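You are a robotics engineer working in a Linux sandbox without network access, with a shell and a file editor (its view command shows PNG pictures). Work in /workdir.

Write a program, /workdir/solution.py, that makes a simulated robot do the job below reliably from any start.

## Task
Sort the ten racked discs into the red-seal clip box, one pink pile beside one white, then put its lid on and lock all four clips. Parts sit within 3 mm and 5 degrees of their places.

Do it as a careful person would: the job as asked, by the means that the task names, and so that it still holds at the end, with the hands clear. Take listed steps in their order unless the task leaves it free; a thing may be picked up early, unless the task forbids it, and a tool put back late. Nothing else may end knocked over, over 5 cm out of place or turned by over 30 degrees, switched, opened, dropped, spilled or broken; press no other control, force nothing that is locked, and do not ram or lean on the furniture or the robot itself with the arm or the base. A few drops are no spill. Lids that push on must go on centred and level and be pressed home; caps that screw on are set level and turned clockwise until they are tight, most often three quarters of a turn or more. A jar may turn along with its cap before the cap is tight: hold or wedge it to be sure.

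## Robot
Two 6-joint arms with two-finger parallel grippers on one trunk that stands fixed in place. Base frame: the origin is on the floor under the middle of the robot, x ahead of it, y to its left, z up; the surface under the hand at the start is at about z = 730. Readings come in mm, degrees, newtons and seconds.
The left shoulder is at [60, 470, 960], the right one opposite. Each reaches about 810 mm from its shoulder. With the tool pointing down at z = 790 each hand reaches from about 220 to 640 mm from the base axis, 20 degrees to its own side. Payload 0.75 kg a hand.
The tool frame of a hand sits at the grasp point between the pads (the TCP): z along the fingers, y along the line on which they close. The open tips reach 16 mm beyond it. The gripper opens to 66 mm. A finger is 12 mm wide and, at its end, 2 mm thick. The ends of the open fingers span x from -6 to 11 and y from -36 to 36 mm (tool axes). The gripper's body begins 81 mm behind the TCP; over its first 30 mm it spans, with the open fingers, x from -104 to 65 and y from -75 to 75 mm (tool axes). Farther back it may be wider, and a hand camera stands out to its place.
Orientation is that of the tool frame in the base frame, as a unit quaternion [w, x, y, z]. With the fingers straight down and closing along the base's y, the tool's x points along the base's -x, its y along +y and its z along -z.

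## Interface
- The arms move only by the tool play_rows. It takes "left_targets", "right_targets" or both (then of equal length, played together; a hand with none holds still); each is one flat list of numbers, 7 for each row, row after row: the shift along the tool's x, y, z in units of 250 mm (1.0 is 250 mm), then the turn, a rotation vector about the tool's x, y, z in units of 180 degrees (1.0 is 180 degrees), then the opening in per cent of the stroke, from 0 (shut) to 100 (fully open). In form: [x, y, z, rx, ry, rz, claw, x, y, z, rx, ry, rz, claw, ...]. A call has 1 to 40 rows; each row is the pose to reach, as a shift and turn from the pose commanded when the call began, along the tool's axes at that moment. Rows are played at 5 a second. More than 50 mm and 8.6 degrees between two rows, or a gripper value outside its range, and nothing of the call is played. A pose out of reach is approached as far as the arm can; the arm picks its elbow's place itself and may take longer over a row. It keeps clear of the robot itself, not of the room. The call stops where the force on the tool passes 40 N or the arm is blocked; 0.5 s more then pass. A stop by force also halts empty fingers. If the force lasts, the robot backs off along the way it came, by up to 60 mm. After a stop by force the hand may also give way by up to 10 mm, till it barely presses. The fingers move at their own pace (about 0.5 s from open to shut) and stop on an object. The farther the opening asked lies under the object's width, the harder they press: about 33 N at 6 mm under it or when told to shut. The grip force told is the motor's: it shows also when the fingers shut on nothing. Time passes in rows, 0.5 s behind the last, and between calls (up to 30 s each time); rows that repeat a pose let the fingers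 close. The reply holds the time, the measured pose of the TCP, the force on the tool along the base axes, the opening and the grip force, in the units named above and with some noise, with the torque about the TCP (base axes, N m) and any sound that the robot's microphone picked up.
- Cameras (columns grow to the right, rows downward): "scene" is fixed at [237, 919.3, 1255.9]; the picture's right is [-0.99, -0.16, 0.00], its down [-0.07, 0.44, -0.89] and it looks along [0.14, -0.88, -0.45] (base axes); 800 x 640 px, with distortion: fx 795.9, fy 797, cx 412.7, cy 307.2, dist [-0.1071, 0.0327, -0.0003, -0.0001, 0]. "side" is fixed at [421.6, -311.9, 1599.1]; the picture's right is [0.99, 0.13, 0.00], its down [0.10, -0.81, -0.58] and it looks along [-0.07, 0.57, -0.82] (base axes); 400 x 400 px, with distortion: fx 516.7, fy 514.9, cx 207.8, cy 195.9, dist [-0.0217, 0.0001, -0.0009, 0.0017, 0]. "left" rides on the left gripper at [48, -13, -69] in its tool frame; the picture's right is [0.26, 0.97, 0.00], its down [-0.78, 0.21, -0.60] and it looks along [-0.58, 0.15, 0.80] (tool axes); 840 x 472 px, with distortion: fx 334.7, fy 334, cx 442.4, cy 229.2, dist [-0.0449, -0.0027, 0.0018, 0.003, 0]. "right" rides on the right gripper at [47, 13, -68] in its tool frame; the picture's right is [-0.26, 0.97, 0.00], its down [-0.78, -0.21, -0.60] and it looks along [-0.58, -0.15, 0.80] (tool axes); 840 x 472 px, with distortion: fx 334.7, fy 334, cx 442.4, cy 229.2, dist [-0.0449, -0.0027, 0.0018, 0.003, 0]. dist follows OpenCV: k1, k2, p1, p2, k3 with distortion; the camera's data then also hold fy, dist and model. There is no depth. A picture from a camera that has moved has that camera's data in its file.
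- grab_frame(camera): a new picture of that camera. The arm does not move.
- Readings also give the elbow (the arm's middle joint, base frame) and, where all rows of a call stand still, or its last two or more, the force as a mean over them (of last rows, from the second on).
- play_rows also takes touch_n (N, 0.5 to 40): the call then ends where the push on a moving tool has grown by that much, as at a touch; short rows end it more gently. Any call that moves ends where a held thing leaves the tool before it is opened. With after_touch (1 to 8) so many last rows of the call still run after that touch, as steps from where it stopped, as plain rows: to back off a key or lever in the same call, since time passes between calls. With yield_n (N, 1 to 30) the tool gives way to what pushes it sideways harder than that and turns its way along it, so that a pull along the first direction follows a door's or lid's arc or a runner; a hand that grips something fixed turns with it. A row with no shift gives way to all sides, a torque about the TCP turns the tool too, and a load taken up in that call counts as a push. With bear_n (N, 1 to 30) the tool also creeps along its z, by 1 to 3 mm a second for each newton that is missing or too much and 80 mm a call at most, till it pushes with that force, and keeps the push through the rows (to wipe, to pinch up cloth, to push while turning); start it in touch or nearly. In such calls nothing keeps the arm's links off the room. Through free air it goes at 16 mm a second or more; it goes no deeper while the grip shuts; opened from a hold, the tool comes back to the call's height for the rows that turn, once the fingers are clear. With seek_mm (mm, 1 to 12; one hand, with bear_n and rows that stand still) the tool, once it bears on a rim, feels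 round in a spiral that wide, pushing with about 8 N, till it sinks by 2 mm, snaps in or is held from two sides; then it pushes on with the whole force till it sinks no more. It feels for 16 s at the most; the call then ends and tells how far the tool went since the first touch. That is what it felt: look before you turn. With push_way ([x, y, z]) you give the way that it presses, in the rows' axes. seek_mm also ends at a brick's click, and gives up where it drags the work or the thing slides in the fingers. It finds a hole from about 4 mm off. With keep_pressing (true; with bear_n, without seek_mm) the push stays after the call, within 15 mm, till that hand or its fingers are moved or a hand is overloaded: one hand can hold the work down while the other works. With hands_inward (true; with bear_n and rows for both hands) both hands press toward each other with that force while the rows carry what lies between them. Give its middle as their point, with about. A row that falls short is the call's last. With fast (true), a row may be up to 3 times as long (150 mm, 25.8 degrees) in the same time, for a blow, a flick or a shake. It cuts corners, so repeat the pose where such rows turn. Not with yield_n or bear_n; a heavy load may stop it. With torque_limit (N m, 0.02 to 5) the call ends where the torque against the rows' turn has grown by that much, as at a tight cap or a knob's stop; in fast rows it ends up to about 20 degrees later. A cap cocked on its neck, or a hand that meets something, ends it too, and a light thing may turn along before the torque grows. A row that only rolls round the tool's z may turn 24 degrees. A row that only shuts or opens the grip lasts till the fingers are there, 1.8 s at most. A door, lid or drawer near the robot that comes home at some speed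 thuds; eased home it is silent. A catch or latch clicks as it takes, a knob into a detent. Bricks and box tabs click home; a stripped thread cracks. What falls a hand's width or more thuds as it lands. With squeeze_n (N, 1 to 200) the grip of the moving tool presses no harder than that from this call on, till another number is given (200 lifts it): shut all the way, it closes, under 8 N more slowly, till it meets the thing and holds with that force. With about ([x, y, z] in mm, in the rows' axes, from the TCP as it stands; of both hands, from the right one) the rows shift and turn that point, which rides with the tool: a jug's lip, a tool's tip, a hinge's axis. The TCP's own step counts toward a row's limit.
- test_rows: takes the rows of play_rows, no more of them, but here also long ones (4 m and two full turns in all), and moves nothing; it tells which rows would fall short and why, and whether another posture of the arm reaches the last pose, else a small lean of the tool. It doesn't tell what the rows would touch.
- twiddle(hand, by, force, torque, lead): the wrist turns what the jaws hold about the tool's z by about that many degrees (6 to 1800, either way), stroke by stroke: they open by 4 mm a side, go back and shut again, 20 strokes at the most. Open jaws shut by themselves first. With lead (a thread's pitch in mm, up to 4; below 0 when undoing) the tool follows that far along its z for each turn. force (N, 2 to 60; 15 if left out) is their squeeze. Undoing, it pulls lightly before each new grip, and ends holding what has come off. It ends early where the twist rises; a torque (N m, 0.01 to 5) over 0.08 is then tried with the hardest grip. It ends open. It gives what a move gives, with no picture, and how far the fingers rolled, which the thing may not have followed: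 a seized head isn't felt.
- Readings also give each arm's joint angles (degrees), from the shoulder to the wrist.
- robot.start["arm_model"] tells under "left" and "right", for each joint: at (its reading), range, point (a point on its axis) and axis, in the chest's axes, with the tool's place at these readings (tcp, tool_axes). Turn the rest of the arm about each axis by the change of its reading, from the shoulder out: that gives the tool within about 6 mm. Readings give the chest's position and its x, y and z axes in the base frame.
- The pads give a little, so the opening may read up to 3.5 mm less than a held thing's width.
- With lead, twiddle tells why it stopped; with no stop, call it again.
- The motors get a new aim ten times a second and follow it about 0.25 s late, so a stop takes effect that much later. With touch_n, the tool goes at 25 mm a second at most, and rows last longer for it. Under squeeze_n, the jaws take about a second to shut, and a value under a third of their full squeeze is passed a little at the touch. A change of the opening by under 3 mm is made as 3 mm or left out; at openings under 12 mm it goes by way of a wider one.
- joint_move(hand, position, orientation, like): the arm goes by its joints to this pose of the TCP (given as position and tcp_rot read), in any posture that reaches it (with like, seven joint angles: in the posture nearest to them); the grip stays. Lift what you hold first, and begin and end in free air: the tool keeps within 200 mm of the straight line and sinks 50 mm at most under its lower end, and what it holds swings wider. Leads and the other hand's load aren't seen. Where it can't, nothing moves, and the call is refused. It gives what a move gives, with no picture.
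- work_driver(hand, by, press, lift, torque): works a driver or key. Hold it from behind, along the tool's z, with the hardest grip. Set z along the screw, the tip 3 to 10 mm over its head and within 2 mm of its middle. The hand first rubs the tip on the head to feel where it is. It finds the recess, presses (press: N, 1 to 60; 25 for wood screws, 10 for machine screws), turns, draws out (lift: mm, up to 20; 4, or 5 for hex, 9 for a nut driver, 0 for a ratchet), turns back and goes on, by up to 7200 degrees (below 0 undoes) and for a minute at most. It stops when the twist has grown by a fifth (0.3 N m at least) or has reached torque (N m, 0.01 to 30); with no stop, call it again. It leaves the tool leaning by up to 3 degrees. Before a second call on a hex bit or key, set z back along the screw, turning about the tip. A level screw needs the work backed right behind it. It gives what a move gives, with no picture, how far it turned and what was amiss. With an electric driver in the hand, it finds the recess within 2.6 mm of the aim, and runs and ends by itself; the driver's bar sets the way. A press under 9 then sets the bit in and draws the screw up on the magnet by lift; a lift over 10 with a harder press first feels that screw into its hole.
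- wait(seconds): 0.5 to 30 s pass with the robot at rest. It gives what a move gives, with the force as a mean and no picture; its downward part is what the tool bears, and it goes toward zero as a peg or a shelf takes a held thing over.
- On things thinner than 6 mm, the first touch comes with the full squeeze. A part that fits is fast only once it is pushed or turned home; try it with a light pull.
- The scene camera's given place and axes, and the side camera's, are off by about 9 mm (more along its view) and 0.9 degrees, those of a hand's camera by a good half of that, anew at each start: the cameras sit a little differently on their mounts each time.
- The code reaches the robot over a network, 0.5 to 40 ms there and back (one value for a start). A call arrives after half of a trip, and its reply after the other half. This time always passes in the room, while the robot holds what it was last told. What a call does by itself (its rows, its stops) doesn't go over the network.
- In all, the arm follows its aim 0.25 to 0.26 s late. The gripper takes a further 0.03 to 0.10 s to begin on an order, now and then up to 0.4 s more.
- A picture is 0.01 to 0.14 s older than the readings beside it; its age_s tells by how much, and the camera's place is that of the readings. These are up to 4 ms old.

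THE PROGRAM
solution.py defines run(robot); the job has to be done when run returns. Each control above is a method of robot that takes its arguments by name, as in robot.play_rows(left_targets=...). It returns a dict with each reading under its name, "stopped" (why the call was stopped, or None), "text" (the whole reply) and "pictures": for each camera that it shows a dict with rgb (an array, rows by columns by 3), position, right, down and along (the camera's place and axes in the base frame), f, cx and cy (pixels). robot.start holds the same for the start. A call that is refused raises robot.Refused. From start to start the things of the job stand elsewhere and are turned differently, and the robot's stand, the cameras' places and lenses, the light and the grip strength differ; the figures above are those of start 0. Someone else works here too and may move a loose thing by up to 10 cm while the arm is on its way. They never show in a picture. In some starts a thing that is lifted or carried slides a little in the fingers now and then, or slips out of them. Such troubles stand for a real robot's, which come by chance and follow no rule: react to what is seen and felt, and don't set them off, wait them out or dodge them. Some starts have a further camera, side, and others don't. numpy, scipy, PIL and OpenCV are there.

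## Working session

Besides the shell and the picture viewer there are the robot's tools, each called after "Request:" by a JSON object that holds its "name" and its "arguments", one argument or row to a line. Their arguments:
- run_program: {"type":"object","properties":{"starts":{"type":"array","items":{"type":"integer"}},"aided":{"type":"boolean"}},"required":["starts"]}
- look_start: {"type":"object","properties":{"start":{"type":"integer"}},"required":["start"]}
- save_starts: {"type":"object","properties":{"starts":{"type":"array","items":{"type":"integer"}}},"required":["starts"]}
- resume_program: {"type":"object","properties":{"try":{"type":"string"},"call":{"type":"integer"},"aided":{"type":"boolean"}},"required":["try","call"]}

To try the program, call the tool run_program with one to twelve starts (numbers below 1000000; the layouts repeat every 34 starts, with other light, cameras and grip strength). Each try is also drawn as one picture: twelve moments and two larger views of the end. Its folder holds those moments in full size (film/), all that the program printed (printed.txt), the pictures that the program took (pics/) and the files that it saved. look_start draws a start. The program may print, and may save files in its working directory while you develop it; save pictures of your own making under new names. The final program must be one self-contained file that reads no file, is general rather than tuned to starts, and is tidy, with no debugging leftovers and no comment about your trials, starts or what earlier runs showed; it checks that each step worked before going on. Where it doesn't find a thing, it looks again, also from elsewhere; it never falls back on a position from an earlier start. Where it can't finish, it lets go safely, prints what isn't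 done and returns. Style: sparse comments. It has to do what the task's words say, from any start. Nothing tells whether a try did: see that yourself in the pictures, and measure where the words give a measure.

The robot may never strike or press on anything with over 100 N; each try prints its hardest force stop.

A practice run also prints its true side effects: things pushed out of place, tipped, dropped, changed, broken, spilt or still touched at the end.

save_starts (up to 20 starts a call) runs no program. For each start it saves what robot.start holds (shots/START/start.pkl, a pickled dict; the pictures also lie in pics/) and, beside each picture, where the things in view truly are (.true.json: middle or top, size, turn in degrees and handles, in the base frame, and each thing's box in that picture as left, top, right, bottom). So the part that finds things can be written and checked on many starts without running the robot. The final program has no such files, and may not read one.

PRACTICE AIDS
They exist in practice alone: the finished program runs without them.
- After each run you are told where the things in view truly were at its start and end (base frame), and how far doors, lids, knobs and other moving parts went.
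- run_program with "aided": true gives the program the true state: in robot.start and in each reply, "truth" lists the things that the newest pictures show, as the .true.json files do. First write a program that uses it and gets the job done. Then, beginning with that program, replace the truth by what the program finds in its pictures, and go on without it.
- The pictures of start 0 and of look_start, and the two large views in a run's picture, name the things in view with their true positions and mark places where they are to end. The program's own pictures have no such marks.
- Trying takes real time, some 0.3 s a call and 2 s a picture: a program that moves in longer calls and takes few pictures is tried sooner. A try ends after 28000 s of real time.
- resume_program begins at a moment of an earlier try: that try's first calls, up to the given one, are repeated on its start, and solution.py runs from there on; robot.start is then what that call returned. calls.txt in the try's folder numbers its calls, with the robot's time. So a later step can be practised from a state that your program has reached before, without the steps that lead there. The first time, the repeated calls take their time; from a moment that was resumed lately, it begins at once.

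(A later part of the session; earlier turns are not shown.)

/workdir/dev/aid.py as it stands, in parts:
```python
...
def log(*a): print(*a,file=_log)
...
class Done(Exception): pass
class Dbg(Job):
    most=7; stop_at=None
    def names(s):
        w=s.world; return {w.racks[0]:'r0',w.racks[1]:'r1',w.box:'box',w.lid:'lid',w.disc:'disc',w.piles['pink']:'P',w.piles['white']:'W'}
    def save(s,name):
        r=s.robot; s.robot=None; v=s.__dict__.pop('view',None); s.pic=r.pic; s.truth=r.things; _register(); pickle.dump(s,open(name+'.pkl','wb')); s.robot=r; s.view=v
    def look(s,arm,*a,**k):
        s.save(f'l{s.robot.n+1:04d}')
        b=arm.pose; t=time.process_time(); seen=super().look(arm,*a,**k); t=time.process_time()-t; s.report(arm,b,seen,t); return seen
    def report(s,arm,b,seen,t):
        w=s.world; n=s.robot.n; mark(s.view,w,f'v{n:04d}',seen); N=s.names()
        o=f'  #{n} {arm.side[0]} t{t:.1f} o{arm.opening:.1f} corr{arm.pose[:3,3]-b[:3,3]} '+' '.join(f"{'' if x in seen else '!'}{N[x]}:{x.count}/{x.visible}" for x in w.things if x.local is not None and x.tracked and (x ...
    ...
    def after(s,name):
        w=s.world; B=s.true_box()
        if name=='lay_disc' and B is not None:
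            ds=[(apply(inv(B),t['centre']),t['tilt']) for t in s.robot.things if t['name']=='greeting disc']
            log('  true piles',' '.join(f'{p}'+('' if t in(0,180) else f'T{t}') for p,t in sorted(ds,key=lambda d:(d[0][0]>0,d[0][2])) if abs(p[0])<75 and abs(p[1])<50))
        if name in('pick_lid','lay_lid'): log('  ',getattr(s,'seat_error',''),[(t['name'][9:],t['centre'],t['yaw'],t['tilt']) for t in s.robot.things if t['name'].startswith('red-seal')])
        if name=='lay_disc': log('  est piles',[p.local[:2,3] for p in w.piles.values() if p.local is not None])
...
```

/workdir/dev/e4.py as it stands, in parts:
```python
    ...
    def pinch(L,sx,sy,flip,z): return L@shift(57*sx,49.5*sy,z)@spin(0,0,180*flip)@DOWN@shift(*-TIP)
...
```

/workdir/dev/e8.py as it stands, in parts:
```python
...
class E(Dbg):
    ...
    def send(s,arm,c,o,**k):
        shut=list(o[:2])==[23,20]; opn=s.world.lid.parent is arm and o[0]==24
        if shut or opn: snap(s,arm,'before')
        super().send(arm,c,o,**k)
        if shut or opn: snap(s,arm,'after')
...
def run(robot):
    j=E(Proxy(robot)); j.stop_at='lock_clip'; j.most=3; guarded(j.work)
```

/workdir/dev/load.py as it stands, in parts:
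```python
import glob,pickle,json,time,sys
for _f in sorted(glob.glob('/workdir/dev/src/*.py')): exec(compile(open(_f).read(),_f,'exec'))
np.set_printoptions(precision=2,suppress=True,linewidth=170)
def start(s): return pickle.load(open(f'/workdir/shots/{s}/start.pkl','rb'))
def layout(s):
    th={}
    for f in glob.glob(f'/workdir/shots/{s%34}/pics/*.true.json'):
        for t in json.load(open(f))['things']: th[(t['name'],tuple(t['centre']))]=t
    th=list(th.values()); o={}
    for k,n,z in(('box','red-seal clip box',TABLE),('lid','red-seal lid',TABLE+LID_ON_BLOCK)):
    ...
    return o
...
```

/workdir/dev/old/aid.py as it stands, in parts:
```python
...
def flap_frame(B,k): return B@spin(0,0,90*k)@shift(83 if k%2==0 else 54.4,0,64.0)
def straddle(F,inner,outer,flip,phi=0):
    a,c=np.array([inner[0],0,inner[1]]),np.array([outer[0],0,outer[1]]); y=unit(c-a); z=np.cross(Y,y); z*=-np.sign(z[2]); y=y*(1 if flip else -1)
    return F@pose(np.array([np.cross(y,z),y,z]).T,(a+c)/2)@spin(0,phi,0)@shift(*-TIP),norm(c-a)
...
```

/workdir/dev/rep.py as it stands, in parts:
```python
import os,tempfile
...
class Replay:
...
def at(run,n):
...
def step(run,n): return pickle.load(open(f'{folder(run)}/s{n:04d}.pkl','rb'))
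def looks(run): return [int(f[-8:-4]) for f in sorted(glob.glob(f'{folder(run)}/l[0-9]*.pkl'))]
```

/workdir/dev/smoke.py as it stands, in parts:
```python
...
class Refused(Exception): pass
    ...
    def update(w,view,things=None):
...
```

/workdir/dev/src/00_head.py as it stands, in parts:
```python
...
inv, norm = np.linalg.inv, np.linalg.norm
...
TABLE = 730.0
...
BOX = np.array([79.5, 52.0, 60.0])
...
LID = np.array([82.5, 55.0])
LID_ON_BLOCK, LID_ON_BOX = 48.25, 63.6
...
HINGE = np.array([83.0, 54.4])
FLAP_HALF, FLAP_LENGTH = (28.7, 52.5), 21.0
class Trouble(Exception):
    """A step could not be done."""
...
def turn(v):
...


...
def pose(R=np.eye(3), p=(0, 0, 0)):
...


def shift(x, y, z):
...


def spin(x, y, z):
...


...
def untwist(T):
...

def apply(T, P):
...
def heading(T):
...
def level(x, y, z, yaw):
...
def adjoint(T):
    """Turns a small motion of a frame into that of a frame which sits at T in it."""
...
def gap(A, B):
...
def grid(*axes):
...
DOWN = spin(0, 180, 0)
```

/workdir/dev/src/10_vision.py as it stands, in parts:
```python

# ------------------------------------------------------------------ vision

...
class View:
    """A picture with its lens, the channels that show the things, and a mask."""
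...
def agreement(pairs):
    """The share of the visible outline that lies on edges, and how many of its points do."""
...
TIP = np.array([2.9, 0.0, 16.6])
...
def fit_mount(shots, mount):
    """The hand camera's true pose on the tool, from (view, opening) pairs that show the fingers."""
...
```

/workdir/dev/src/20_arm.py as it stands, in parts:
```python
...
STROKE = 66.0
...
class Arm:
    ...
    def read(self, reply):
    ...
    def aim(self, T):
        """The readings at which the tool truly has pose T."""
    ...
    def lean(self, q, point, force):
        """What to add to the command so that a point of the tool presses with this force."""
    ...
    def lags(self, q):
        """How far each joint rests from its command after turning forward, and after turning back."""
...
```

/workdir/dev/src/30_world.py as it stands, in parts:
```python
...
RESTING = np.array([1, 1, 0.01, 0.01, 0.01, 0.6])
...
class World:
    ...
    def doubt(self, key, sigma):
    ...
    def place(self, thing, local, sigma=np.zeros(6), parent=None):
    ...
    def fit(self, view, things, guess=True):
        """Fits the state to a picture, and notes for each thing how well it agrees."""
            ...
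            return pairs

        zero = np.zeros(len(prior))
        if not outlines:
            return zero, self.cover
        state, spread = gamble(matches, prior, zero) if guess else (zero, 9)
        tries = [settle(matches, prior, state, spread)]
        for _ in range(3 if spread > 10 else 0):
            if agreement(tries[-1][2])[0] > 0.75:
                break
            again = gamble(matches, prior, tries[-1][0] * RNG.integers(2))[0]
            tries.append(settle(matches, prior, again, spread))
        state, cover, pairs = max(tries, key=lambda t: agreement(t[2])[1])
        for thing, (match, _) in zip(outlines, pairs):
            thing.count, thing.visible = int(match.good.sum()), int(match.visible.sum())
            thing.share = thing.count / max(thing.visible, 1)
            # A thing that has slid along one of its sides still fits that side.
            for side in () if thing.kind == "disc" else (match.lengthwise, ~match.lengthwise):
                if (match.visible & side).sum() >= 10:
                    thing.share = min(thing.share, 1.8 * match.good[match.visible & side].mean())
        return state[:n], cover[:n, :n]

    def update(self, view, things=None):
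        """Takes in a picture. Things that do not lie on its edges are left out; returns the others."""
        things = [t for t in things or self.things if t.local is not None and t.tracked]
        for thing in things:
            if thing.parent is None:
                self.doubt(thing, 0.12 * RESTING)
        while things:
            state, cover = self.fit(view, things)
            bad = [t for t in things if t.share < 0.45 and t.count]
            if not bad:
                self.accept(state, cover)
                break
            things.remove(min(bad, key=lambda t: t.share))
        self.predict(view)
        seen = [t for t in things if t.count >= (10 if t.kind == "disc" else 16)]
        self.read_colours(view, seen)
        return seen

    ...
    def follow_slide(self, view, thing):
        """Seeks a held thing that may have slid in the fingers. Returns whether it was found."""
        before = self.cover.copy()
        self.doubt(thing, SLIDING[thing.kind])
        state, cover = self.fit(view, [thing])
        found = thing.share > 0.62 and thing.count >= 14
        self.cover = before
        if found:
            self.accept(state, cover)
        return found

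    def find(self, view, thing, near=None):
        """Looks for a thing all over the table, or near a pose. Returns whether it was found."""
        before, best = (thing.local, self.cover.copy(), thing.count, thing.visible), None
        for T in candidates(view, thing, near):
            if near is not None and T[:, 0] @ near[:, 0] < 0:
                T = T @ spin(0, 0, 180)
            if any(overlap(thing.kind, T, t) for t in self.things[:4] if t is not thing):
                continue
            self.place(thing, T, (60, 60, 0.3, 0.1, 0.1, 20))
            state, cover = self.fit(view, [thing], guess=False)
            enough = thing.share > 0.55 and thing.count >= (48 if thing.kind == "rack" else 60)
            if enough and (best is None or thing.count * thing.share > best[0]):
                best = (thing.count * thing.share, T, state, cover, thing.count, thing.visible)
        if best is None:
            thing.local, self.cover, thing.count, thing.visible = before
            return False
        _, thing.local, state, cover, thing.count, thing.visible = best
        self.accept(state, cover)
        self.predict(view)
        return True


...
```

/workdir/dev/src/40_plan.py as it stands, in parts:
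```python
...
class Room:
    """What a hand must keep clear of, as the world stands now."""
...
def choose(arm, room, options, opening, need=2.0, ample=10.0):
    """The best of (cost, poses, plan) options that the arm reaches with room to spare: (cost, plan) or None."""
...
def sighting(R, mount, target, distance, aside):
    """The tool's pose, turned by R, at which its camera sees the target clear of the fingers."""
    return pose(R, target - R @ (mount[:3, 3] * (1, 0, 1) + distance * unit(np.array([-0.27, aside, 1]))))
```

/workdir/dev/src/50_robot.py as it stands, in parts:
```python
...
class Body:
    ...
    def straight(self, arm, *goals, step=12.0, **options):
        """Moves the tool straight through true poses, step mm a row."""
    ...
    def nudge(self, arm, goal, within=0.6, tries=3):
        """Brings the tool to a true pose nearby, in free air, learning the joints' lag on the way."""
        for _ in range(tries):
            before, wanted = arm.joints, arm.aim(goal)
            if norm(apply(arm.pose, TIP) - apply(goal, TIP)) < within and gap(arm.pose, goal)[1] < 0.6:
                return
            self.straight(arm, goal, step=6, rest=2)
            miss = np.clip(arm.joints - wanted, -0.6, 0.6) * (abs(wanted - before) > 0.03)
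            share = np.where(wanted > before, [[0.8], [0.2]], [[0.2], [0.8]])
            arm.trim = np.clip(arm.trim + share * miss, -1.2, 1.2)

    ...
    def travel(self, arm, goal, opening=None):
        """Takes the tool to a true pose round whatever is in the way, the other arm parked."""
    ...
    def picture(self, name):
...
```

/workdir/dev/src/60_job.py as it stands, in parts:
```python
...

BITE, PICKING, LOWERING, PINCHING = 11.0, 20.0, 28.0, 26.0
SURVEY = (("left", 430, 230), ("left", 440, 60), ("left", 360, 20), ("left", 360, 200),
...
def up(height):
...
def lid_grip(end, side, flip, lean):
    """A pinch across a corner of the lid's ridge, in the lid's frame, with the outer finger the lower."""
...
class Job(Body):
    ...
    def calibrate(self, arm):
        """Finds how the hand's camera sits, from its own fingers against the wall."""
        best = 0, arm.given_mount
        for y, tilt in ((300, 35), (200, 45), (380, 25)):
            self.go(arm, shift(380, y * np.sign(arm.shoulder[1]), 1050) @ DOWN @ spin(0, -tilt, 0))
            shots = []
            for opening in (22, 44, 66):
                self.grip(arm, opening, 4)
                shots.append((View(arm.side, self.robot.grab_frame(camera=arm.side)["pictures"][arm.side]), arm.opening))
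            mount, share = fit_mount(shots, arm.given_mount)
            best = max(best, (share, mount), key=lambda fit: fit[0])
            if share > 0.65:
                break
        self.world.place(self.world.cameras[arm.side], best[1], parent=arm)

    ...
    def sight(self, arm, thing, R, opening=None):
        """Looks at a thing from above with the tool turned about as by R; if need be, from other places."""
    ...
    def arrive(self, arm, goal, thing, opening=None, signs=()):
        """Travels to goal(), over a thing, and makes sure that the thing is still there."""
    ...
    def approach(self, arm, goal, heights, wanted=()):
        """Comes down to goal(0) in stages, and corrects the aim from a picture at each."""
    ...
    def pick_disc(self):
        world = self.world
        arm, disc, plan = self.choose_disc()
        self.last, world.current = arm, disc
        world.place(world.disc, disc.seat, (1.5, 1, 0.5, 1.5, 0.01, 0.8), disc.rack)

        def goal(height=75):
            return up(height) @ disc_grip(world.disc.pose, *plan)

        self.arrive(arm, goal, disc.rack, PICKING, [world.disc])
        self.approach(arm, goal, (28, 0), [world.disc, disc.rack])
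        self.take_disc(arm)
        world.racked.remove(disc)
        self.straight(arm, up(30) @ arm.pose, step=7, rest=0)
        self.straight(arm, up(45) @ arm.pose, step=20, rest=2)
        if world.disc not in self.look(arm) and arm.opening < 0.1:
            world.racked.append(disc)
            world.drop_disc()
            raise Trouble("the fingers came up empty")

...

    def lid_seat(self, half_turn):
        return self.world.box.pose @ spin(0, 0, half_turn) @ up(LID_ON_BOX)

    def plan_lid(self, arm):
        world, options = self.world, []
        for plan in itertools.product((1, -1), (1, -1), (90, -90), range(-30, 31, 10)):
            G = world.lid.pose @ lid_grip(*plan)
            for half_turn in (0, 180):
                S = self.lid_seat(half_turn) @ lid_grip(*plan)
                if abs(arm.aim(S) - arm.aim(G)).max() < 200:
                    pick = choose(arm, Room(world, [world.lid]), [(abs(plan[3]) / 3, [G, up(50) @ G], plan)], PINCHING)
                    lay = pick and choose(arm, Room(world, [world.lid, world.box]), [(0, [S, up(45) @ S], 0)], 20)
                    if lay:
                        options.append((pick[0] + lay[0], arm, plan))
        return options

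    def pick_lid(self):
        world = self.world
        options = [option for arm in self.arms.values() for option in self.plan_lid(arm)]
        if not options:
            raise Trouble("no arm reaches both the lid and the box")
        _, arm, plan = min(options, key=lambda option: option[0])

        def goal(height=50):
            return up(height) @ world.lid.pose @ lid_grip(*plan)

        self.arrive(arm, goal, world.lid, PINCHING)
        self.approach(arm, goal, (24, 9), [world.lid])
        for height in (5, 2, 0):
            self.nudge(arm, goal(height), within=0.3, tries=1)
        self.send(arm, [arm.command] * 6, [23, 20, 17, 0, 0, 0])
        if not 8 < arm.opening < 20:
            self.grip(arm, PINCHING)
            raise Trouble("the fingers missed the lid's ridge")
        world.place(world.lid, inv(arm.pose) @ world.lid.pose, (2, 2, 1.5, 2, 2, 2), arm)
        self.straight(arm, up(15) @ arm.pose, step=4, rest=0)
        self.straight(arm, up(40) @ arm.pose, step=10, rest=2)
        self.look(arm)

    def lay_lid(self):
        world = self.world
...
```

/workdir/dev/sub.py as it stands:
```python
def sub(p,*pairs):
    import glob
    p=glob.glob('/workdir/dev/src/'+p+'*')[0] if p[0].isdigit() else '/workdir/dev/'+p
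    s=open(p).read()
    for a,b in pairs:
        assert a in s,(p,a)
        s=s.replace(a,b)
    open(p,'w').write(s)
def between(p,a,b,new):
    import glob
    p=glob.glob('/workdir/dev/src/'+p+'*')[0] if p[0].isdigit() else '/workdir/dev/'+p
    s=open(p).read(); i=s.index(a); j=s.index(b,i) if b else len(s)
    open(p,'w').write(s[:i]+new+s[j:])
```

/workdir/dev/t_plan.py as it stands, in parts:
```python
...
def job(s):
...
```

```bash
cd /workdir; python3 - <<'EOF'
exec(open('/workdir/dev/sub.py').read())
sub('30',('t.share < 0.45 and t.count','t.share < 0.55 and t.count'),('thing.share > 0.55 and thing.count >= (48 if thing.kind == "rack" else 60)','thing.share > 0.7 and thing.count >= (52 if thing.kind == "rack" else 66)'),
('thing.share > 0.62 and thing.count >= 14','thing.share > 0.78 and thing.count >= 15'),('agreement(tries[-1][2])[0] > 0.75','agreement(tries[-1][2])[0] > 0.85'),('1.8 * match.good','1.4 * match.good'))
sub('60',('if share > 0.65:','if share > 0.78:'))
EOF
cat > /tmp/b.py <<'EOF'
exec(open('/workdir/dev/rep.py').read())
S={}; rng=np.random.default_rng(1)
for run in('018_start4','018_start29','018_start2','018_start14'):
    for n in looks(run)[6::4]:
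        j,a=at(run,n); w=j.world; v=j.picture(a.side); seen=w.update(v)
        for t in seen:
            if t.parent is None:
                b=t.local,w.cover.copy(); an=rng.uniform(0,7); t.local=b[0]@level(*rng.uniform(8,60)*np.array([np.cos(an),np.sin(an)]),0,0); w.doubt(t,0.5*RESTING)
                w.fit(v,[t]); S.setdefault(t.kind,[]).append(t.share*(t.count>=16)); t.local,w.cover=b
for k,v in S.items(): print(k,len(v),np.percentile(v,[50,90,97,100]))
for s in(4,29,2,14,8,3,18,1):
    fs=sorted((f for f in glob.glob(f'/workdir/runs/018_start{s}/pics/*.png') if '/000_' not in f),key=lambda f:int(f.split('/')[-1].split('_')[0]))[:3]; shots=[]
    for f,o in zip(fs,(22,44,66)):
        p=json.load(open(f[:-3]+'json')); p['rgb']=cv2.imread(f)[:,:,::-1]; shots.append((View('left',p),o))
    j=step(f'018_start{s}',16); m,sh=fit_mount(shots,j.arms['left'].given_mount); print(s,round(sh,2),untwist(inv(j.world.cameras['left'].local)@m),end='; ')
EOF
python3 /tmp/b.py; echo; cat dev/e6.py
```

```text
rack 112 [0.  0.  0.8 1. ]
lid 59 [0.  0.  0.  0.6]
box 72 [0.  0.1 0.3 0.4]
4 1.0 [-0.  -0.   0.2 -0.   0.   0. ]; 29 0.98 [-0.   0.1 -0.2  0.   0.   0. ]; 
def run(robot):
    b=revive(robot,'/workdir/runs/008_start17/on.pkl'); w=b.world; arm=b.arms['left']; w.lid.pose=None
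    for k,Fd,P in((3,22,7),(1,22,7),(2,22,7),(0,22,0)):
        w.place(w.box,true_box(robot),RESTING); rin=-32
        F=flap_frame(w.box.pose,k)
        flip=min((0,1),key=lambda f:abs(arm.inverse(straddle(F,(rin,0),(15,0),f)[0])[5]))
        T,o=straddle(F,(rin,16),(14,5),flip); b.straight(arm,shift(0,0,30)@arm.tool); b.swing(arm,shift(0,0,30)@T,opening=o); b.straight(arm,T); b.nudge(arm,T)
        T,o=straddle(F,(rin,0),(14,-11),flip); b.straight(arm,T,4,opening=o); b.nudge(arm,T); f0=arm.force; print(k,'pre',arm.force,brief(robot))
        sg=-1 if flip else 1
        def state(): return np.round(np.r_[apply(inv(F)@arm.tool,TIP+sg*Y*arm.opening/2),apply(inv(F)@arm.tool,TIP-sg*Y*arm.opening/2)],1),arm.opening,b.reply['left_grasp_force'],F[:3,:3].T@arm.force,sound(b),brief(robot)
        for f,p,rout in((1,0,14),(1,.5,8),(1,1,3),(1,1,-1),(1,1,-5),(.5,0,12),(0,0,14)):
            T,o=straddle(F,(rin+max(0,3-rout),-3),(max(rout,3),-14),flip); q=arm.aim(T)
            c=q-arm.lags(q).mean(0)+lean_on(arm,q,TIP+sg*Y*o/2,-Z*Fd*f-F[:3,0]*P*p)
            cs=[arm.command+(c-arm.command)*t for t in(.33,.66,1,1)]
            b.send({arm:cs},{arm:[o]*4}); print('  ',rout,*state())
        b.straight(arm,shift(0,0,30)@arm.tool,8,rest=2); print(' off',sound(b),brief(robot)); mark(b.picture('left'),w,f'f{k}',[])
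    b.straight(arm,shift(0,0,80)@arm.tool,20,rest=2,opening=66);mark(b.picture('left'),w,f'fe',[]); robot.grab_frame(camera='scene')Traceback (most recent call last):
  File "/tmp/b.py", line 15, in <module>
    j=step(f'018_start{s}',16); m,sh=fit_mount(shots,j.arms['left'].given_mount); print(s,round(sh,2),untwist(inv(j.world.cameras['left'].local)@m),end='; ')
  File "<string>", line 15, in step
FileNotFoundError: [Errno 2] No such file or directory: '/workdir/runs/018_start2/s0016.pkl'
```

```bash
cd /workdir; ls runs/01[0-2]_start17 | tr '\n' ' ' | cut -c1-400; echo; cut -c1-210 runs/012_start17/printed.txt | head -40; ls runs/012_start17/film
```

```text
runs/010_start17: calls.txt film film.png pics printed.txt solution.py  runs/011_start17: calls.txt film film.png pics printed.txt solution.py  runs/012_start17: calls.txt f0.png f1.png f2.png f3.png fe.png film film.png pics printed.txt solution.py 

3 pre [ 2.  -0.7  1.3] box[309, 181, 760]/-85/0 fou:49.9 lid[309, 181, 792]/-85/0 one:0.0 thr:0.0 two:0.0
   14 [-31.6  -1.   -1.6  15.6  -1.  -12.8] 48.5 2.9 [ 0.5 -0.8 23.7] [] box[309, 181, 760]/-85/0 fou:50.8 lid[309, 181, 792]/-85/0 one:0.0 thr:0.0 two:0.0
   8 [-31.2  -1.1  -1.5   9.7  -0.9 -12.4] 42.3 3.1 [ 3.6  3.1 26.7] [] box[309, 182, 760]/-85/0 fou:65.1 lid[309, 182, 792]/-85/0 one:0.0 thr:0.0 two:0.0
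   3 [-33.3  -1.4  -1.7   2.6  -0.8 -12.9] 37.6 4.2 [ 6.5  0.4 24.4] [] box[311, 182, 760]/-84/0 fou:84.5 lid[311, 182, 792]/-84/0 one:0.0 thr:0.0 two:0.0
   -1 [-32.4  -1.3  -1.9   1.1  -0.8 -13.6] 35.5 9.8 [ 4.8  3.8 22. ] ['heard: click'] box[311, 182, 760]/-84/0 fou:90.0 lid[311, 182, 792]/-84/0 one:0.0 thr:0.0 two:0.0
   -5 [-30.3  -1.4  -1.6   0.8  -1.  -13.4] 33.3 12.7 [ 4.8  3.  23.4] [] box[311, 182, 760]/-84/0 fou:90.0 lid[311, 182, 792]/-84/0 one:0.0 thr:0.0 two:0.0
   12 [-35.8  -2.9  -1.4   9.2  -2.6 -11.9] 46.2 2.7 [-0.6 -3.7 14.6] [] box[316, 184, 760]/-84/0 fou:90.0 lid[316, 184, 792]/-84/0 one:0.0 thr:0.0 two:0.0
   14 [-35.6  -0.6  -0.9  11.7  -0.2 -11.5] 48.5 0.1 [ 0.7 -1.6  3. ] [] box[317, 184, 760]/-84/0 fou:90.0 lid[317, 184, 792]/-84/0 one:0.0 thr:0.0 two:0.1
 off [] box[317, 184, 760]/-84/0 fou:90.0 lid[317, 184, 792]/-84/0 one:0.0 thr:0.0 two:0.1
1 pre [ 2.5 -1.2 -5.8] box[316, 184, 760]/-84/0 fou:90.0 lid[316, 184, 792]/-84/0 one:0.0 thr:0.0 two:54.4
   14 [-30.4  -1.1  -2.4  15.9  -1.7 -12.7] 47.4 3.9 [ 1.9 -3.3 27.6] [] box[316, 184, 760]/-84/0 fou:90.0 lid[316, 184, 792]/-84/0 one:0.0 thr:0.0 two:54.4
   8 [-30.6  -1.1  -2.2   9.7  -1.7 -12.1] 41.5 0.1 [-1.5  2.1 24.2] [] box[316, 184, 760]/-84/0 fou:90.0 lid[316, 184, 792]/-84/0 one:0.0 thr:0.0 two:56.7
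   3 [-34.8  -0.1  -2.3   1.2  -0.7 -13.1] 37.6 4.1 [ 1.   4.6 22.7] [] box[312, 185, 760]/-84/0 fou:90.0 lid[312, 185, 792]/-85/0 one:0.0 thr:0.0 two:70.5
   -1 [-34.8  -0.   -2.3  -1.5  -0.5 -13.8] 35.2 8.9 [-2.2  7.6 26.1] [] box[312, 185, 760]/-84/0 fou:90.0 lid[312, 185, 792]/-85/0 one:0.0 thr:0.0 two:82.1
   -5 [-33.4  -0.1  -2.5  -3.2  -0.7 -14.8] 32.6 11.9 [-5.4  7.8 27.6] [] box[312, 185, 760]/-84/0 fou:90.0 lid[312, 185, 792]/-85/0 one:0.0 thr:0.0 two:88.7
   12 [-35.3   0.1  -1.2  10.5  -0.9 -13.1] 47.3 4.4 [ 0.4 -0.8 17.4] ['heard: click'] box[308, 185, 763]/-84/4 fou:90.0 lid[310, 185, 795]/-84/4 one:0.0 thr:0.0 two:90.0
   14 [-32.1  -1.7  -1.9  12.5  -2.  -12.6] 45.9 0.6 [ 2.4 -2.5  1.7] [] box[313, 183, 760]/-83/0 fou:90.0 lid[313, 183, 792]/-84/0 one:0.0 thr:0.0 two:90.0
 off [] box[313, 183, 760]/-83/0 fou:90.0 lid[313, 183, 792]/-84/0 one:0.0 thr:0.0 two:90.0
2 pre [ 1.4 -2.1 -7.8] box[313, 183, 760]/-83/0 fou:90.0 lid[313, 183, 792]/-83/0 thr:49.8 two:90.0
   14 [-28.3  -1.1  -1.7  16.7  -1.  -12.1] 46.2 1.1 [-0.3 -2.8 27.7] [] box[313, 183, 760]/-83/0 fou:90.0 lid[313, 183, 792]/-83/0 thr:49.8 two:90.0
   8 [-28.4  -0.9  -1.8  11.4  -1.1 -12.3] 41.1 0.2 [ 5.3 -2.9 27.8] [] box[313, 183, 760]/-83/0 fou:90.0 lid[313, 183, 792]/-84/0 thr:54.7 two:90.0
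   3 [-32.3  -0.7  -1.5   4.1  -1.  -12.7] 38.1 3.3 [ 6.  -3.6 23.8] [] box[313, 179, 760]/-84/0 fou:90.0 lid[313, 179, 792]/-84/0 thr:64.4 two:90.0
   -1 [-32.3  -0.7  -1.6   0.5  -0.9 -13.1] 34.7 4.5 [-1.2 -5.8 15.7] [] box[313, 179, 760]/-84/0 fou:90.0 lid[313, 179, 792]/-84/0 thr:79.3 two:90.0
   -5 [-29.    0.1  -1.8   0.3  -0.4 -13.5] 31.6 7.9 [-3.3 -7.4 14.6] [] box[312, 179, 760]/-84/0 fou:90.0 lid[312, 179, 792]/-84/0 thr:80.1 two:90.0
   12 [-33.5   2.7  -1.8  11.7   2.6 -13.2] 46.6 2.4 [ 3.1  4.5 12.2] [] box[311, 175, 760]/-83/0 fou:90.0 lid[311, 175, 792]/-83/0 thr:-15.0 two:90.0
   14 [-33.4   2.8  -1.6  11.4   2.5 -12.4] 46.1 1.6 [0.4 2.1 2.3] [] box[311, 175, 760]/-83/0 fou:90.0 lid[311, 175, 792]/-84/0 thr:-15.0 two:90.0
 off [] box[311, 175, 760]/-83/0 fou:90.0 lid[311, 175, 792]/-83/0 thr:-15.0 two:90.0
0 pre [-6.3  9.7  3.7] box[311, 176, 760]/-83/0 fou:90.0 lid[311, 176, 792]/-83/0 one:46.8 two:90.0
   14 [-29.1   0.7  -2.   16.6   0.7 -12.2] 46.9 4.2 [ 4.9  2.6 25.5] [] box[311, 175, 760]/-83/0 fou:90.0 lid[311, 175, 792]/-83/0 one:46.8 two:90.0
   8 [-28.8   0.7  -1.8  12.8   0.7 -12. ] 42.8 3.2 [-7.6 -3.5 22.9] [] box[311, 175, 760]/-83/0 fou:90.0 lid[311, 175, 792]/-83/0 one:48.6 two:90.0
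   3 [-28.8   0.7  -1.8   8.    0.8 -12.1] 38.2 4.2 [-10.5  -4.   24.3] [] box[311, 175, 760]/-83/0 fou:90.0 lid[311, 175, 792]/-83/0 one:61.1 two:90.0
   -1 [-27.    0.6  -1.7   7.3   0.6 -12.8] 36.0 9.2 [-11.6  -5.4  24.2] [] box[311, 174, 762]/-83/1 fou:90.0 lid[311, 173, 794]/-83/1 one:67.6 two:90.0
   -5 [-24.5   0.7  -1.1   6.4   0.7 -13. ] 33.0 13.1 [-14.7  -5.7  26.9] [] box[311, 173, 765]/-83/4 fou:90.0 lid[311, 171, 796]/-83/4 one:80.0 two:90.0
   12 [-29.3   1.9  -1.7  15.1   2.1 -12.4] 45.7 2.1 [ 9.8  3.9 12.5] [] box[311, 176, 760]/-83/0 fou:90.0 lid[311, 176, 792]/-83/0 one:56.2 two:90.0
   14 [-30.4   1.2  -1.6  17.    1.3 -12.6] 48.6 0.6 [12.2  6.2  0.4] [] box[311, 176, 760]/-83/0 fou:90.0 lid[311, 176, 792]/-83/0 one:56.2 two:90.0
 off [] box[311, 176, 760]/-83/0 fou:90.0 lid[311, 176, 792]/-83/0 one:56.2 two:90.0
00_73s.png
01_78s.png
02_83s.png
03_95s.png
04_100s.png
05_112s.png
06_119s.png
07_133s.png
08_140s.png
09_156s.png
10_165s.png
11_170s.png
```

```bash
cd /workdir; cat > /tmp/ed.py <<'EOF'
exec(open('/workdir/dev/sub.py').read())
between('60','def straddle(','# ------------------------------------------------------------','''def clip_grip(k, opening, slack, roll, along, flip, lean):
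    """A grip in the lid's frame with one finger behind the ridge and the other, lower, on flap k."""
    inner = shift(HINGE[k % 2] - 11 - slack - 4.3 * np.tan(np.radians(roll)), along, -1.5)
    return (spin(0, 0, 90 * k) @ inner @ spin(0, roll, 0) @ shift(opening / 2, 0, 4.8 * abs(np.sin(np.radians(lean))))
            @ spin(0, 0, flip) @ DOWN @ spin(0, lean, 0) @ shift(*-TIP))


''')
sub('50',('gap(arm.pose, goal)[1] < 0.6:','gap(arm.pose, goal)[1] < min(within, 0.6):'))
sub('60',('[world.disc, disc.rack])\n        self.take_disc','[world.disc])\n        self.take_disc'),
('BITE, PICKING, LOWERING, PINCHING = 11.0, 20.0, 28.0, 26.0','BITE = 11.0\nPICKING, LOWERING, PINCHING, CLIPPING = 20.0, 28.0, 26.0, 27.0'))
between('60','    def lid_seat(','def run(robot)','''    def lid_seat(self, half_turn):
        return self.world.box.pose @ spin(0, 0, half_turn) @ up(LID_ON_BOX)

    def lid_misfit(self):
        """How far the lid's corners lie beside and above their seat, at the most."""
        L = self.world.lid.pose
        seat = min(map(self.lid_seat, (0, 180)), key=lambda S: gap(S, L)[1])
        corners = grid((-1, 1), (-1, 1), (0,)) * (*LID - 5, 1)
        off = apply(inv(seat) @ L, corners) - corners
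        return abs(off[:, :2]).max(), off[:, 2].max()

    def plan_lid(self, arm):
        world, options = self.world, []
        rooms = Room(world, [world.lid, world.box]), Room(world, [world.lid])
        for plan in itertools.product((1, -1), (1, -1), (90, -90), range(-30, 31, 10)):
            grip = lid_grip(*plan)
            cost = abs(plan[3]) / 3 + 8 * (inv(grip)[1, 3] * arm.given_mount[1, 3] > 0)
            G = world.lid.pose @ grip
            pick = choose(arm, rooms[world.lid.height < TABLE + BOX[2]], [(cost, [G, up(50) @ G], 0)], PINCHING)
            seats = [self.lid_seat(half_turn) @ grip for half_turn in (0, 180)]
            lay = pick and choose(arm, rooms[0], [(0, [S, up(50) @ S], 0) for S in seats], PINCHING)
            if lay:
                options.append((pick[0] + lay[0], arm, plan))
        return options

    def pick_lid(self):
        world = self.world
        options = [option for arm in self.arms.values() for option in self.plan_lid(arm)]
        if not options:
            raise Trouble("no arm reaches both the lid and the box")
        _, arm, plan = min(options, key=lambda option: option[0])

        def goal(height=50):
            return up(height) @ world.lid.pose @ lid_grip(*plan)

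        self.arrive(arm, goal, world.lid, PINCHING)
        self.approach(arm, goal, (24, 9), [world.lid])
        for height in (5, 2, 0):
            self.nudge(arm, goal(height), within=0.3, tries=1)
        self.send(arm, [arm.command] * 6, [23, 20, 17, 0, 0, 0])
        if not 8 < arm.opening < 20:
            self.grip(arm, PINCHING)
            raise Trouble("the fingers missed the lid's ridge")
        self.lid_slides(arm)
        world.box.tracked = True
        self.straight(arm, up(15) @ arm.pose, step=4, rest=0)
        self.straight(arm, up(40) @ arm.pose, step=10, rest=2)
        self.look(arm)

    def lid_slides(self, arm):
        """The lid is in the fingers, and may have turned about the pinch."""
        world = self.world
        local = inv(arm.pose) @ world.lid.pose
        world.place(world.lid, local, (0.3,) * 6, arm)
        A = adjoint(shift(*-TIP) @ local)
        world.cover[world.block[world.lid], world.block[world.lid]] += A @ np.diag(np.square((2, 1.5, 1.5, 4, 4, 3))) @ A.T

    def lay_lid(self):
        world = self.world
        arm = world.lid.parent

        def seat(half_turn):
            return self.lid_seat(half_turn) @ inv(world.lid.local)

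        options = [(0, [seat(a), up(45) @ seat(a)], a) for a in (0, 180)]
        best = choose(arm, Room(world, [world.box]), options, PINCHING)
        if not best:
            raise Trouble("the box is out of the arm's reach")

        def goal(height):
            return up(height) @ seat(best[1])

        before = world.box.pose
        self.sight(arm, world.box, goal(0)[:3, :3])
        if gap(before, world.box.pose)[0] > 10:
            raise Trouble("the box has moved")
        self.travel(arm, goal(40))
        self.look(arm)
        self.approach(arm, goal, (12,), [world.lid])
        for height, tries in ((9, 2), (7, 2), (5, 1), (2.5, 1), (0, 1)):
            self.nudge(arm, goal(height), within=0.3, tries=tries)
        self.grip(arm, PINCHING - 2)
        world.place(world.lid, world.lid.pose, (2, 2, 3, 2, 2, 1.5))
        world.lid.height, world.box.tracked = TABLE + LID_ON_BOX, False
        for pile in world.piles.values():
            pile.tracked = False
        self.straight(arm, up(40) @ arm.pose, step=8)
        for yaw in (0, 60):
            self.sight(arm, world.lid, turn(yaw * Z) @ arm.pose[:3, :3], STROKE)
        beside, above = self.lid_misfit()
        if beside > 2.6 or above > 2.6:
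            raise Trouble("the lid is not seated")
        self.lid_on = True
        world.place(world.lid, level(*world.lid.pose[:2, 3], world.lid.height, heading(world.lid.pose)), RESTING)
        world.place(world.box, up(-LID_ON_BOX), parent=world.lid)

    # Clips

    def plan_clip(self, arm, k):
        L, options = self.world.lid.pose, []
        spread = FLAP_HALF[k % 2] - 22
        for plan in itertools.product((20, 25, 30, 35), (0, -spread, spread), (90, -90), range(-40, 41, 10)):
            G = L @ clip_grip(k, CLIPPING, 2.5, *plan)
            cost = abs(plan[0] - 32) / 1.5 + abs(plan[1]) / 8 + abs(plan[3]) / 5
            options.append((cost, [G, G @ up(-25) @ up(-20)], plan))
        return choose(arm, Room(self.world, [self.world.lid, self.world.box]), options, CLIPPING)

    def lock_clip(self):
        world = self.world
        plans = {(arm, k): self.plan_clip(arm, k) for arm in self.arms.values() for k in self.open_clips}
        choices = [(best[0] + 4 * (arm is not self.last) + 20 * self.open_clips[k], arm, k, best[1])
                   for (arm, k), best in plans.items() if best]
        if not choices:
            raise Trouble("no arm reaches a clip")
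        _, arm, k, plan = min(choices, key=lambda choice: choice[0])
        self.last = arm
        outward = (world.lid.pose @ spin(0, 0, 90 * k))[:3, 0]

        def goal(height=45, opening=CLIPPING, slack=2.5):
            return shift(*height * (Z + 0.2 * outward)) @ world.lid.pose @ clip_grip(k, opening, slack, *plan)

        self.arrive(arm, goal, world.lid, CLIPPING)
        self.approach(arm, goal, (22,), [world.lid])
        self.straight(arm, goal(0), step=4)
        clicks, self.open_clips[k] = self.clicks, self.open_clips[k] + 1
        commands = []
        for opening, slack in ((27, 2.5), (24, 1), (21, 0), (18, 0)):
            q = arm.aim(goal(0, opening, slack))
            commands.append(q - arm.lags(q).mean(0) + arm.lean(q, TIP, -10 * (Z + 0.2 * outward)))
        self.send(arm, commands[:1] + commands + commands[-1:] * 4, [27, 27, 24, 21, 18, 0, 0, 0, 0], pressing=True)
        q = arm.aim(goal(0, 24, 2))
        self.send(arm, [q - arm.lags(q).mean(0)] * 3, [21, 24, CLIPPING], pressing=True)
        self.straight(arm, arm.pose @ up(-45), step=9)
        world.doubt(world.lid, 3 * RESTING)
        if self.clicks == clicks:
            raise Trouble("a clip did not click")
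        del self.open_clips[k]


''')
sub('40',('np.array([-0.27, aside, 1])','np.array([-0.36, aside, 1])'))
sub('aid.py',("getattr(s,'seat_error','')","np.round(s.lid_misfit(),1) if w.box.parent is None else ''"),
("class Dbg(Job):\n","class Dbg(Job):\n    def lid_misfit(s):\n        m=super().lid_misfit(); log('  misfit',np.round(m,1),untwist(inv(s.world.box.pose)@s.world.lid.pose)); return m\n"))
EOF
python3 /tmp/ed.py; cat > /tmp/a.py <<'EOF'
exec(open('/workdir/dev/t_plan.py').read().split("if __name__")[0])
WALL={}
for s in range(34):
    j=job(s); w=j.world; w.racked=[]; w.wall=w.lid.pose[0,3]+85; w.place(w.lid,j.lid_seat(0)); o=f'{s:2d} {w.box.pose[0,3]:.0f},{w.box.pose[1,3]:4.0f} '
    for k in range(4):
        b=[(p[0],a.side[0],p[1]) for a in j.arms.values() for p in[j.plan_clip(a,k)] if p]
        b=min(b) if b else None
        o+=f'{b[1]}{b[0]:2.0f} r{b[2][0]} l{b[2][3]:<3d}| ' if b else '  ------    | '
    print(o)
EOF
python3 /tmp/a.py | paste - -
```

```text
 0 394, 158 l 4 r30 l0  | r14 r30 l-30| l 4 r30 l0  | l 9 r30 l20 | 	 1 351,  53 l 6 r30 l10 | l12 r20 l0  | r 4 r30 l0  | l 6 r30 l-10| 
 2 442, 104 r 4 r30 l0  | l11 r30 l-30| l 4 r30 l0  | l 3 r30 l0  | 	 3 419,  99 l 6 r30 l10 | l 4 r30 l0  | r 6 r30 l-10| l 6 r30 l-10| 
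 4 344,  28 l10 r20 l0  | r 3 r30 l0  | l 6 r30 l-10| l 8 r30 l20 | 	 5 328, 109 l 8 r30 l0  | r 8 r30 l-20| l 4 r30 l0  | l12 r30 l30 | 
 6 309, 195   ------    | r 4 r30 l0  | l 7 r25 l0  | l 4 r30 l0  | 	 7 284, 128 r 9 r30 l20 | l 5 r30 l0  | l 4 r30 l0  |   ------    | 
 8 321,  18 r 4 r30 l0  | l 4 r30 l0  | l13 r30 l30 | r11 r30 l30 | 	 9 338, 102 r 6 r30 l-10| l 4 r30 l0  | l11 r30 l30 | l 3 r30 l0  | 
10 360, 212 l10 r20 l0  | l 4 r30 l0  | l 5 r30 l0  | l 4 r30 l0  | 	11 365,  33 l 6 r30 l-10| l 8 r30 l10 | l11 r20 l0  | r 4 r30 l0  | 
12 377,  76 l11 r30 l-30| l 4 r30 l0  | r12 r20 l0  | r 3 r30 l0  | 	13 307, 188 l 6 r30 l0  | l 9 r30 l20 |   ------    | l 4 r30 l0  | 
14 324,  28 l 4 r30 l0  | l11 r20 l0  | r11 r30 l30 | r 3 r30 l0  | 	15 336, 266 l17 r20 l0  | l 4 r30 l0  | l 7 r25 l0  | l 4 r30 l0  | 
16 327, -34 l 8 r30 l-20| l 7 r30 l10 | r25 r20 l-10| r 4 r30 l0  | 	17 358, 193 r 4 r30 l0  | l10 r20 l0  | l 5 r30 l0  | l10 r20 l0  | 
18 400, 172 l 4 r30 l0  | l 9 r30 l20 | r 3 r30 l0  | l17 r20 l20 | 	19 318,  47 r12 r30 l-30| l 4 r30 l0  |   ------    | r 6 r30 l10 | 
20 352, 151 r 3 r30 l0  | l10 r20 l0  | l 5 r30 l0  | l11 r20 l0  | 	21 311,  50 l31 r20 l40 | l10 r20 l0  | r 6 r30 l-10| l 4 r30 l0  | 
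22 318, 154 l11 r20 l0  | l 7 r25 l0  | l 4 r30 l0  | l11 r30 l20 | 	23 306, 213 r 3 r30 l0  | l 4 r30 l0  | l 4 r30 l0  | l21 r20 l0  | 
24 298,  47 r 4 r30 l0  | l 4 r30 l0  | l11 r30 l20 | l15 r20 l0  | 	25 325, 152 l11 r30 l30 | l 6 r30 l10 | r 8 r30 l-20| l 4 r30 l0  | 
26 340, 207 l 7 r30 l10 | l 9 r30 l30 | r 7 r30 l-20| l 4 r30 l0  | 	27 380,  75 r 4 r30 l0  | l 8 r30 l-20| l 5 r30 l0  | l 4 r30 l0  | 
28 362, -11 l13 r30 l30 | l 5 r30 l0  | l10 r20 l0  | r 4 r30 l0  | 	29 419, 150 r 3 r30 l0  | l11 r30 l-30| l 4 r30 l0  | l 4 r30 l0  | 
30 386, 133 r 3 r30 l0  | l 6 r30 l-10| l 6 r30 l0  | l 4 r30 l0  | 	31 332, 216 r 3 r30 l0  | l 4 r30 l0  | l 4 r30 l0  | l15 r20 l10 | 
32 296,  59 r 6 r30 l10 | r 8 r30 l-20| l 5 r30 l0  |   ------    | 	33 346,  82 l 8 r30 l20 | l 7 r30 l0  | r 3 r30 l0  | l 5 r30 l0  | 
```

```bash
cd /workdir; ls dev dev/src; wc -l dev/src/*.py; cat dev/mk.sh
```

```text
dev:
a1.py
a10.py
a2.py
a3.py
a4.py
a5.py
a6.py
a7.py
a8.py
a9.py
aid.py
armerr.pkl
base0.py
discs.py
e1.py
e2.py
e3.py
e4.py
e5.py
e6.py
e7.py
e8.py
finger.pkl
full.py
lg.sh
load.py
m.png
m1.png
mk.sh
mont.py
old
plot.py
rep.py
smoke.py
src
sub.py
summ.py
t1.py
t_plan.py
t_plan2.py
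t_search.py
t_wall.py
tile.py
vis0.py

dev/src:
00_head.py
10_vision.py
20_arm.py
30_world.py
40_plan.py
50_robot.py
60_job.py
  115 dev/src/00_head.py
  291 dev/src/10_vision.py
  126 dev/src/20_arm.py
  308 dev/src/30_world.py
  138 dev/src/40_plan.py
  128 dev/src/50_robot.py
  481 dev/src/60_job.py
 1587 total
#!/bin/bash
cd /workdir; cat dev/src/*.py dev/aid.py dev/$1.py > solution.py
```

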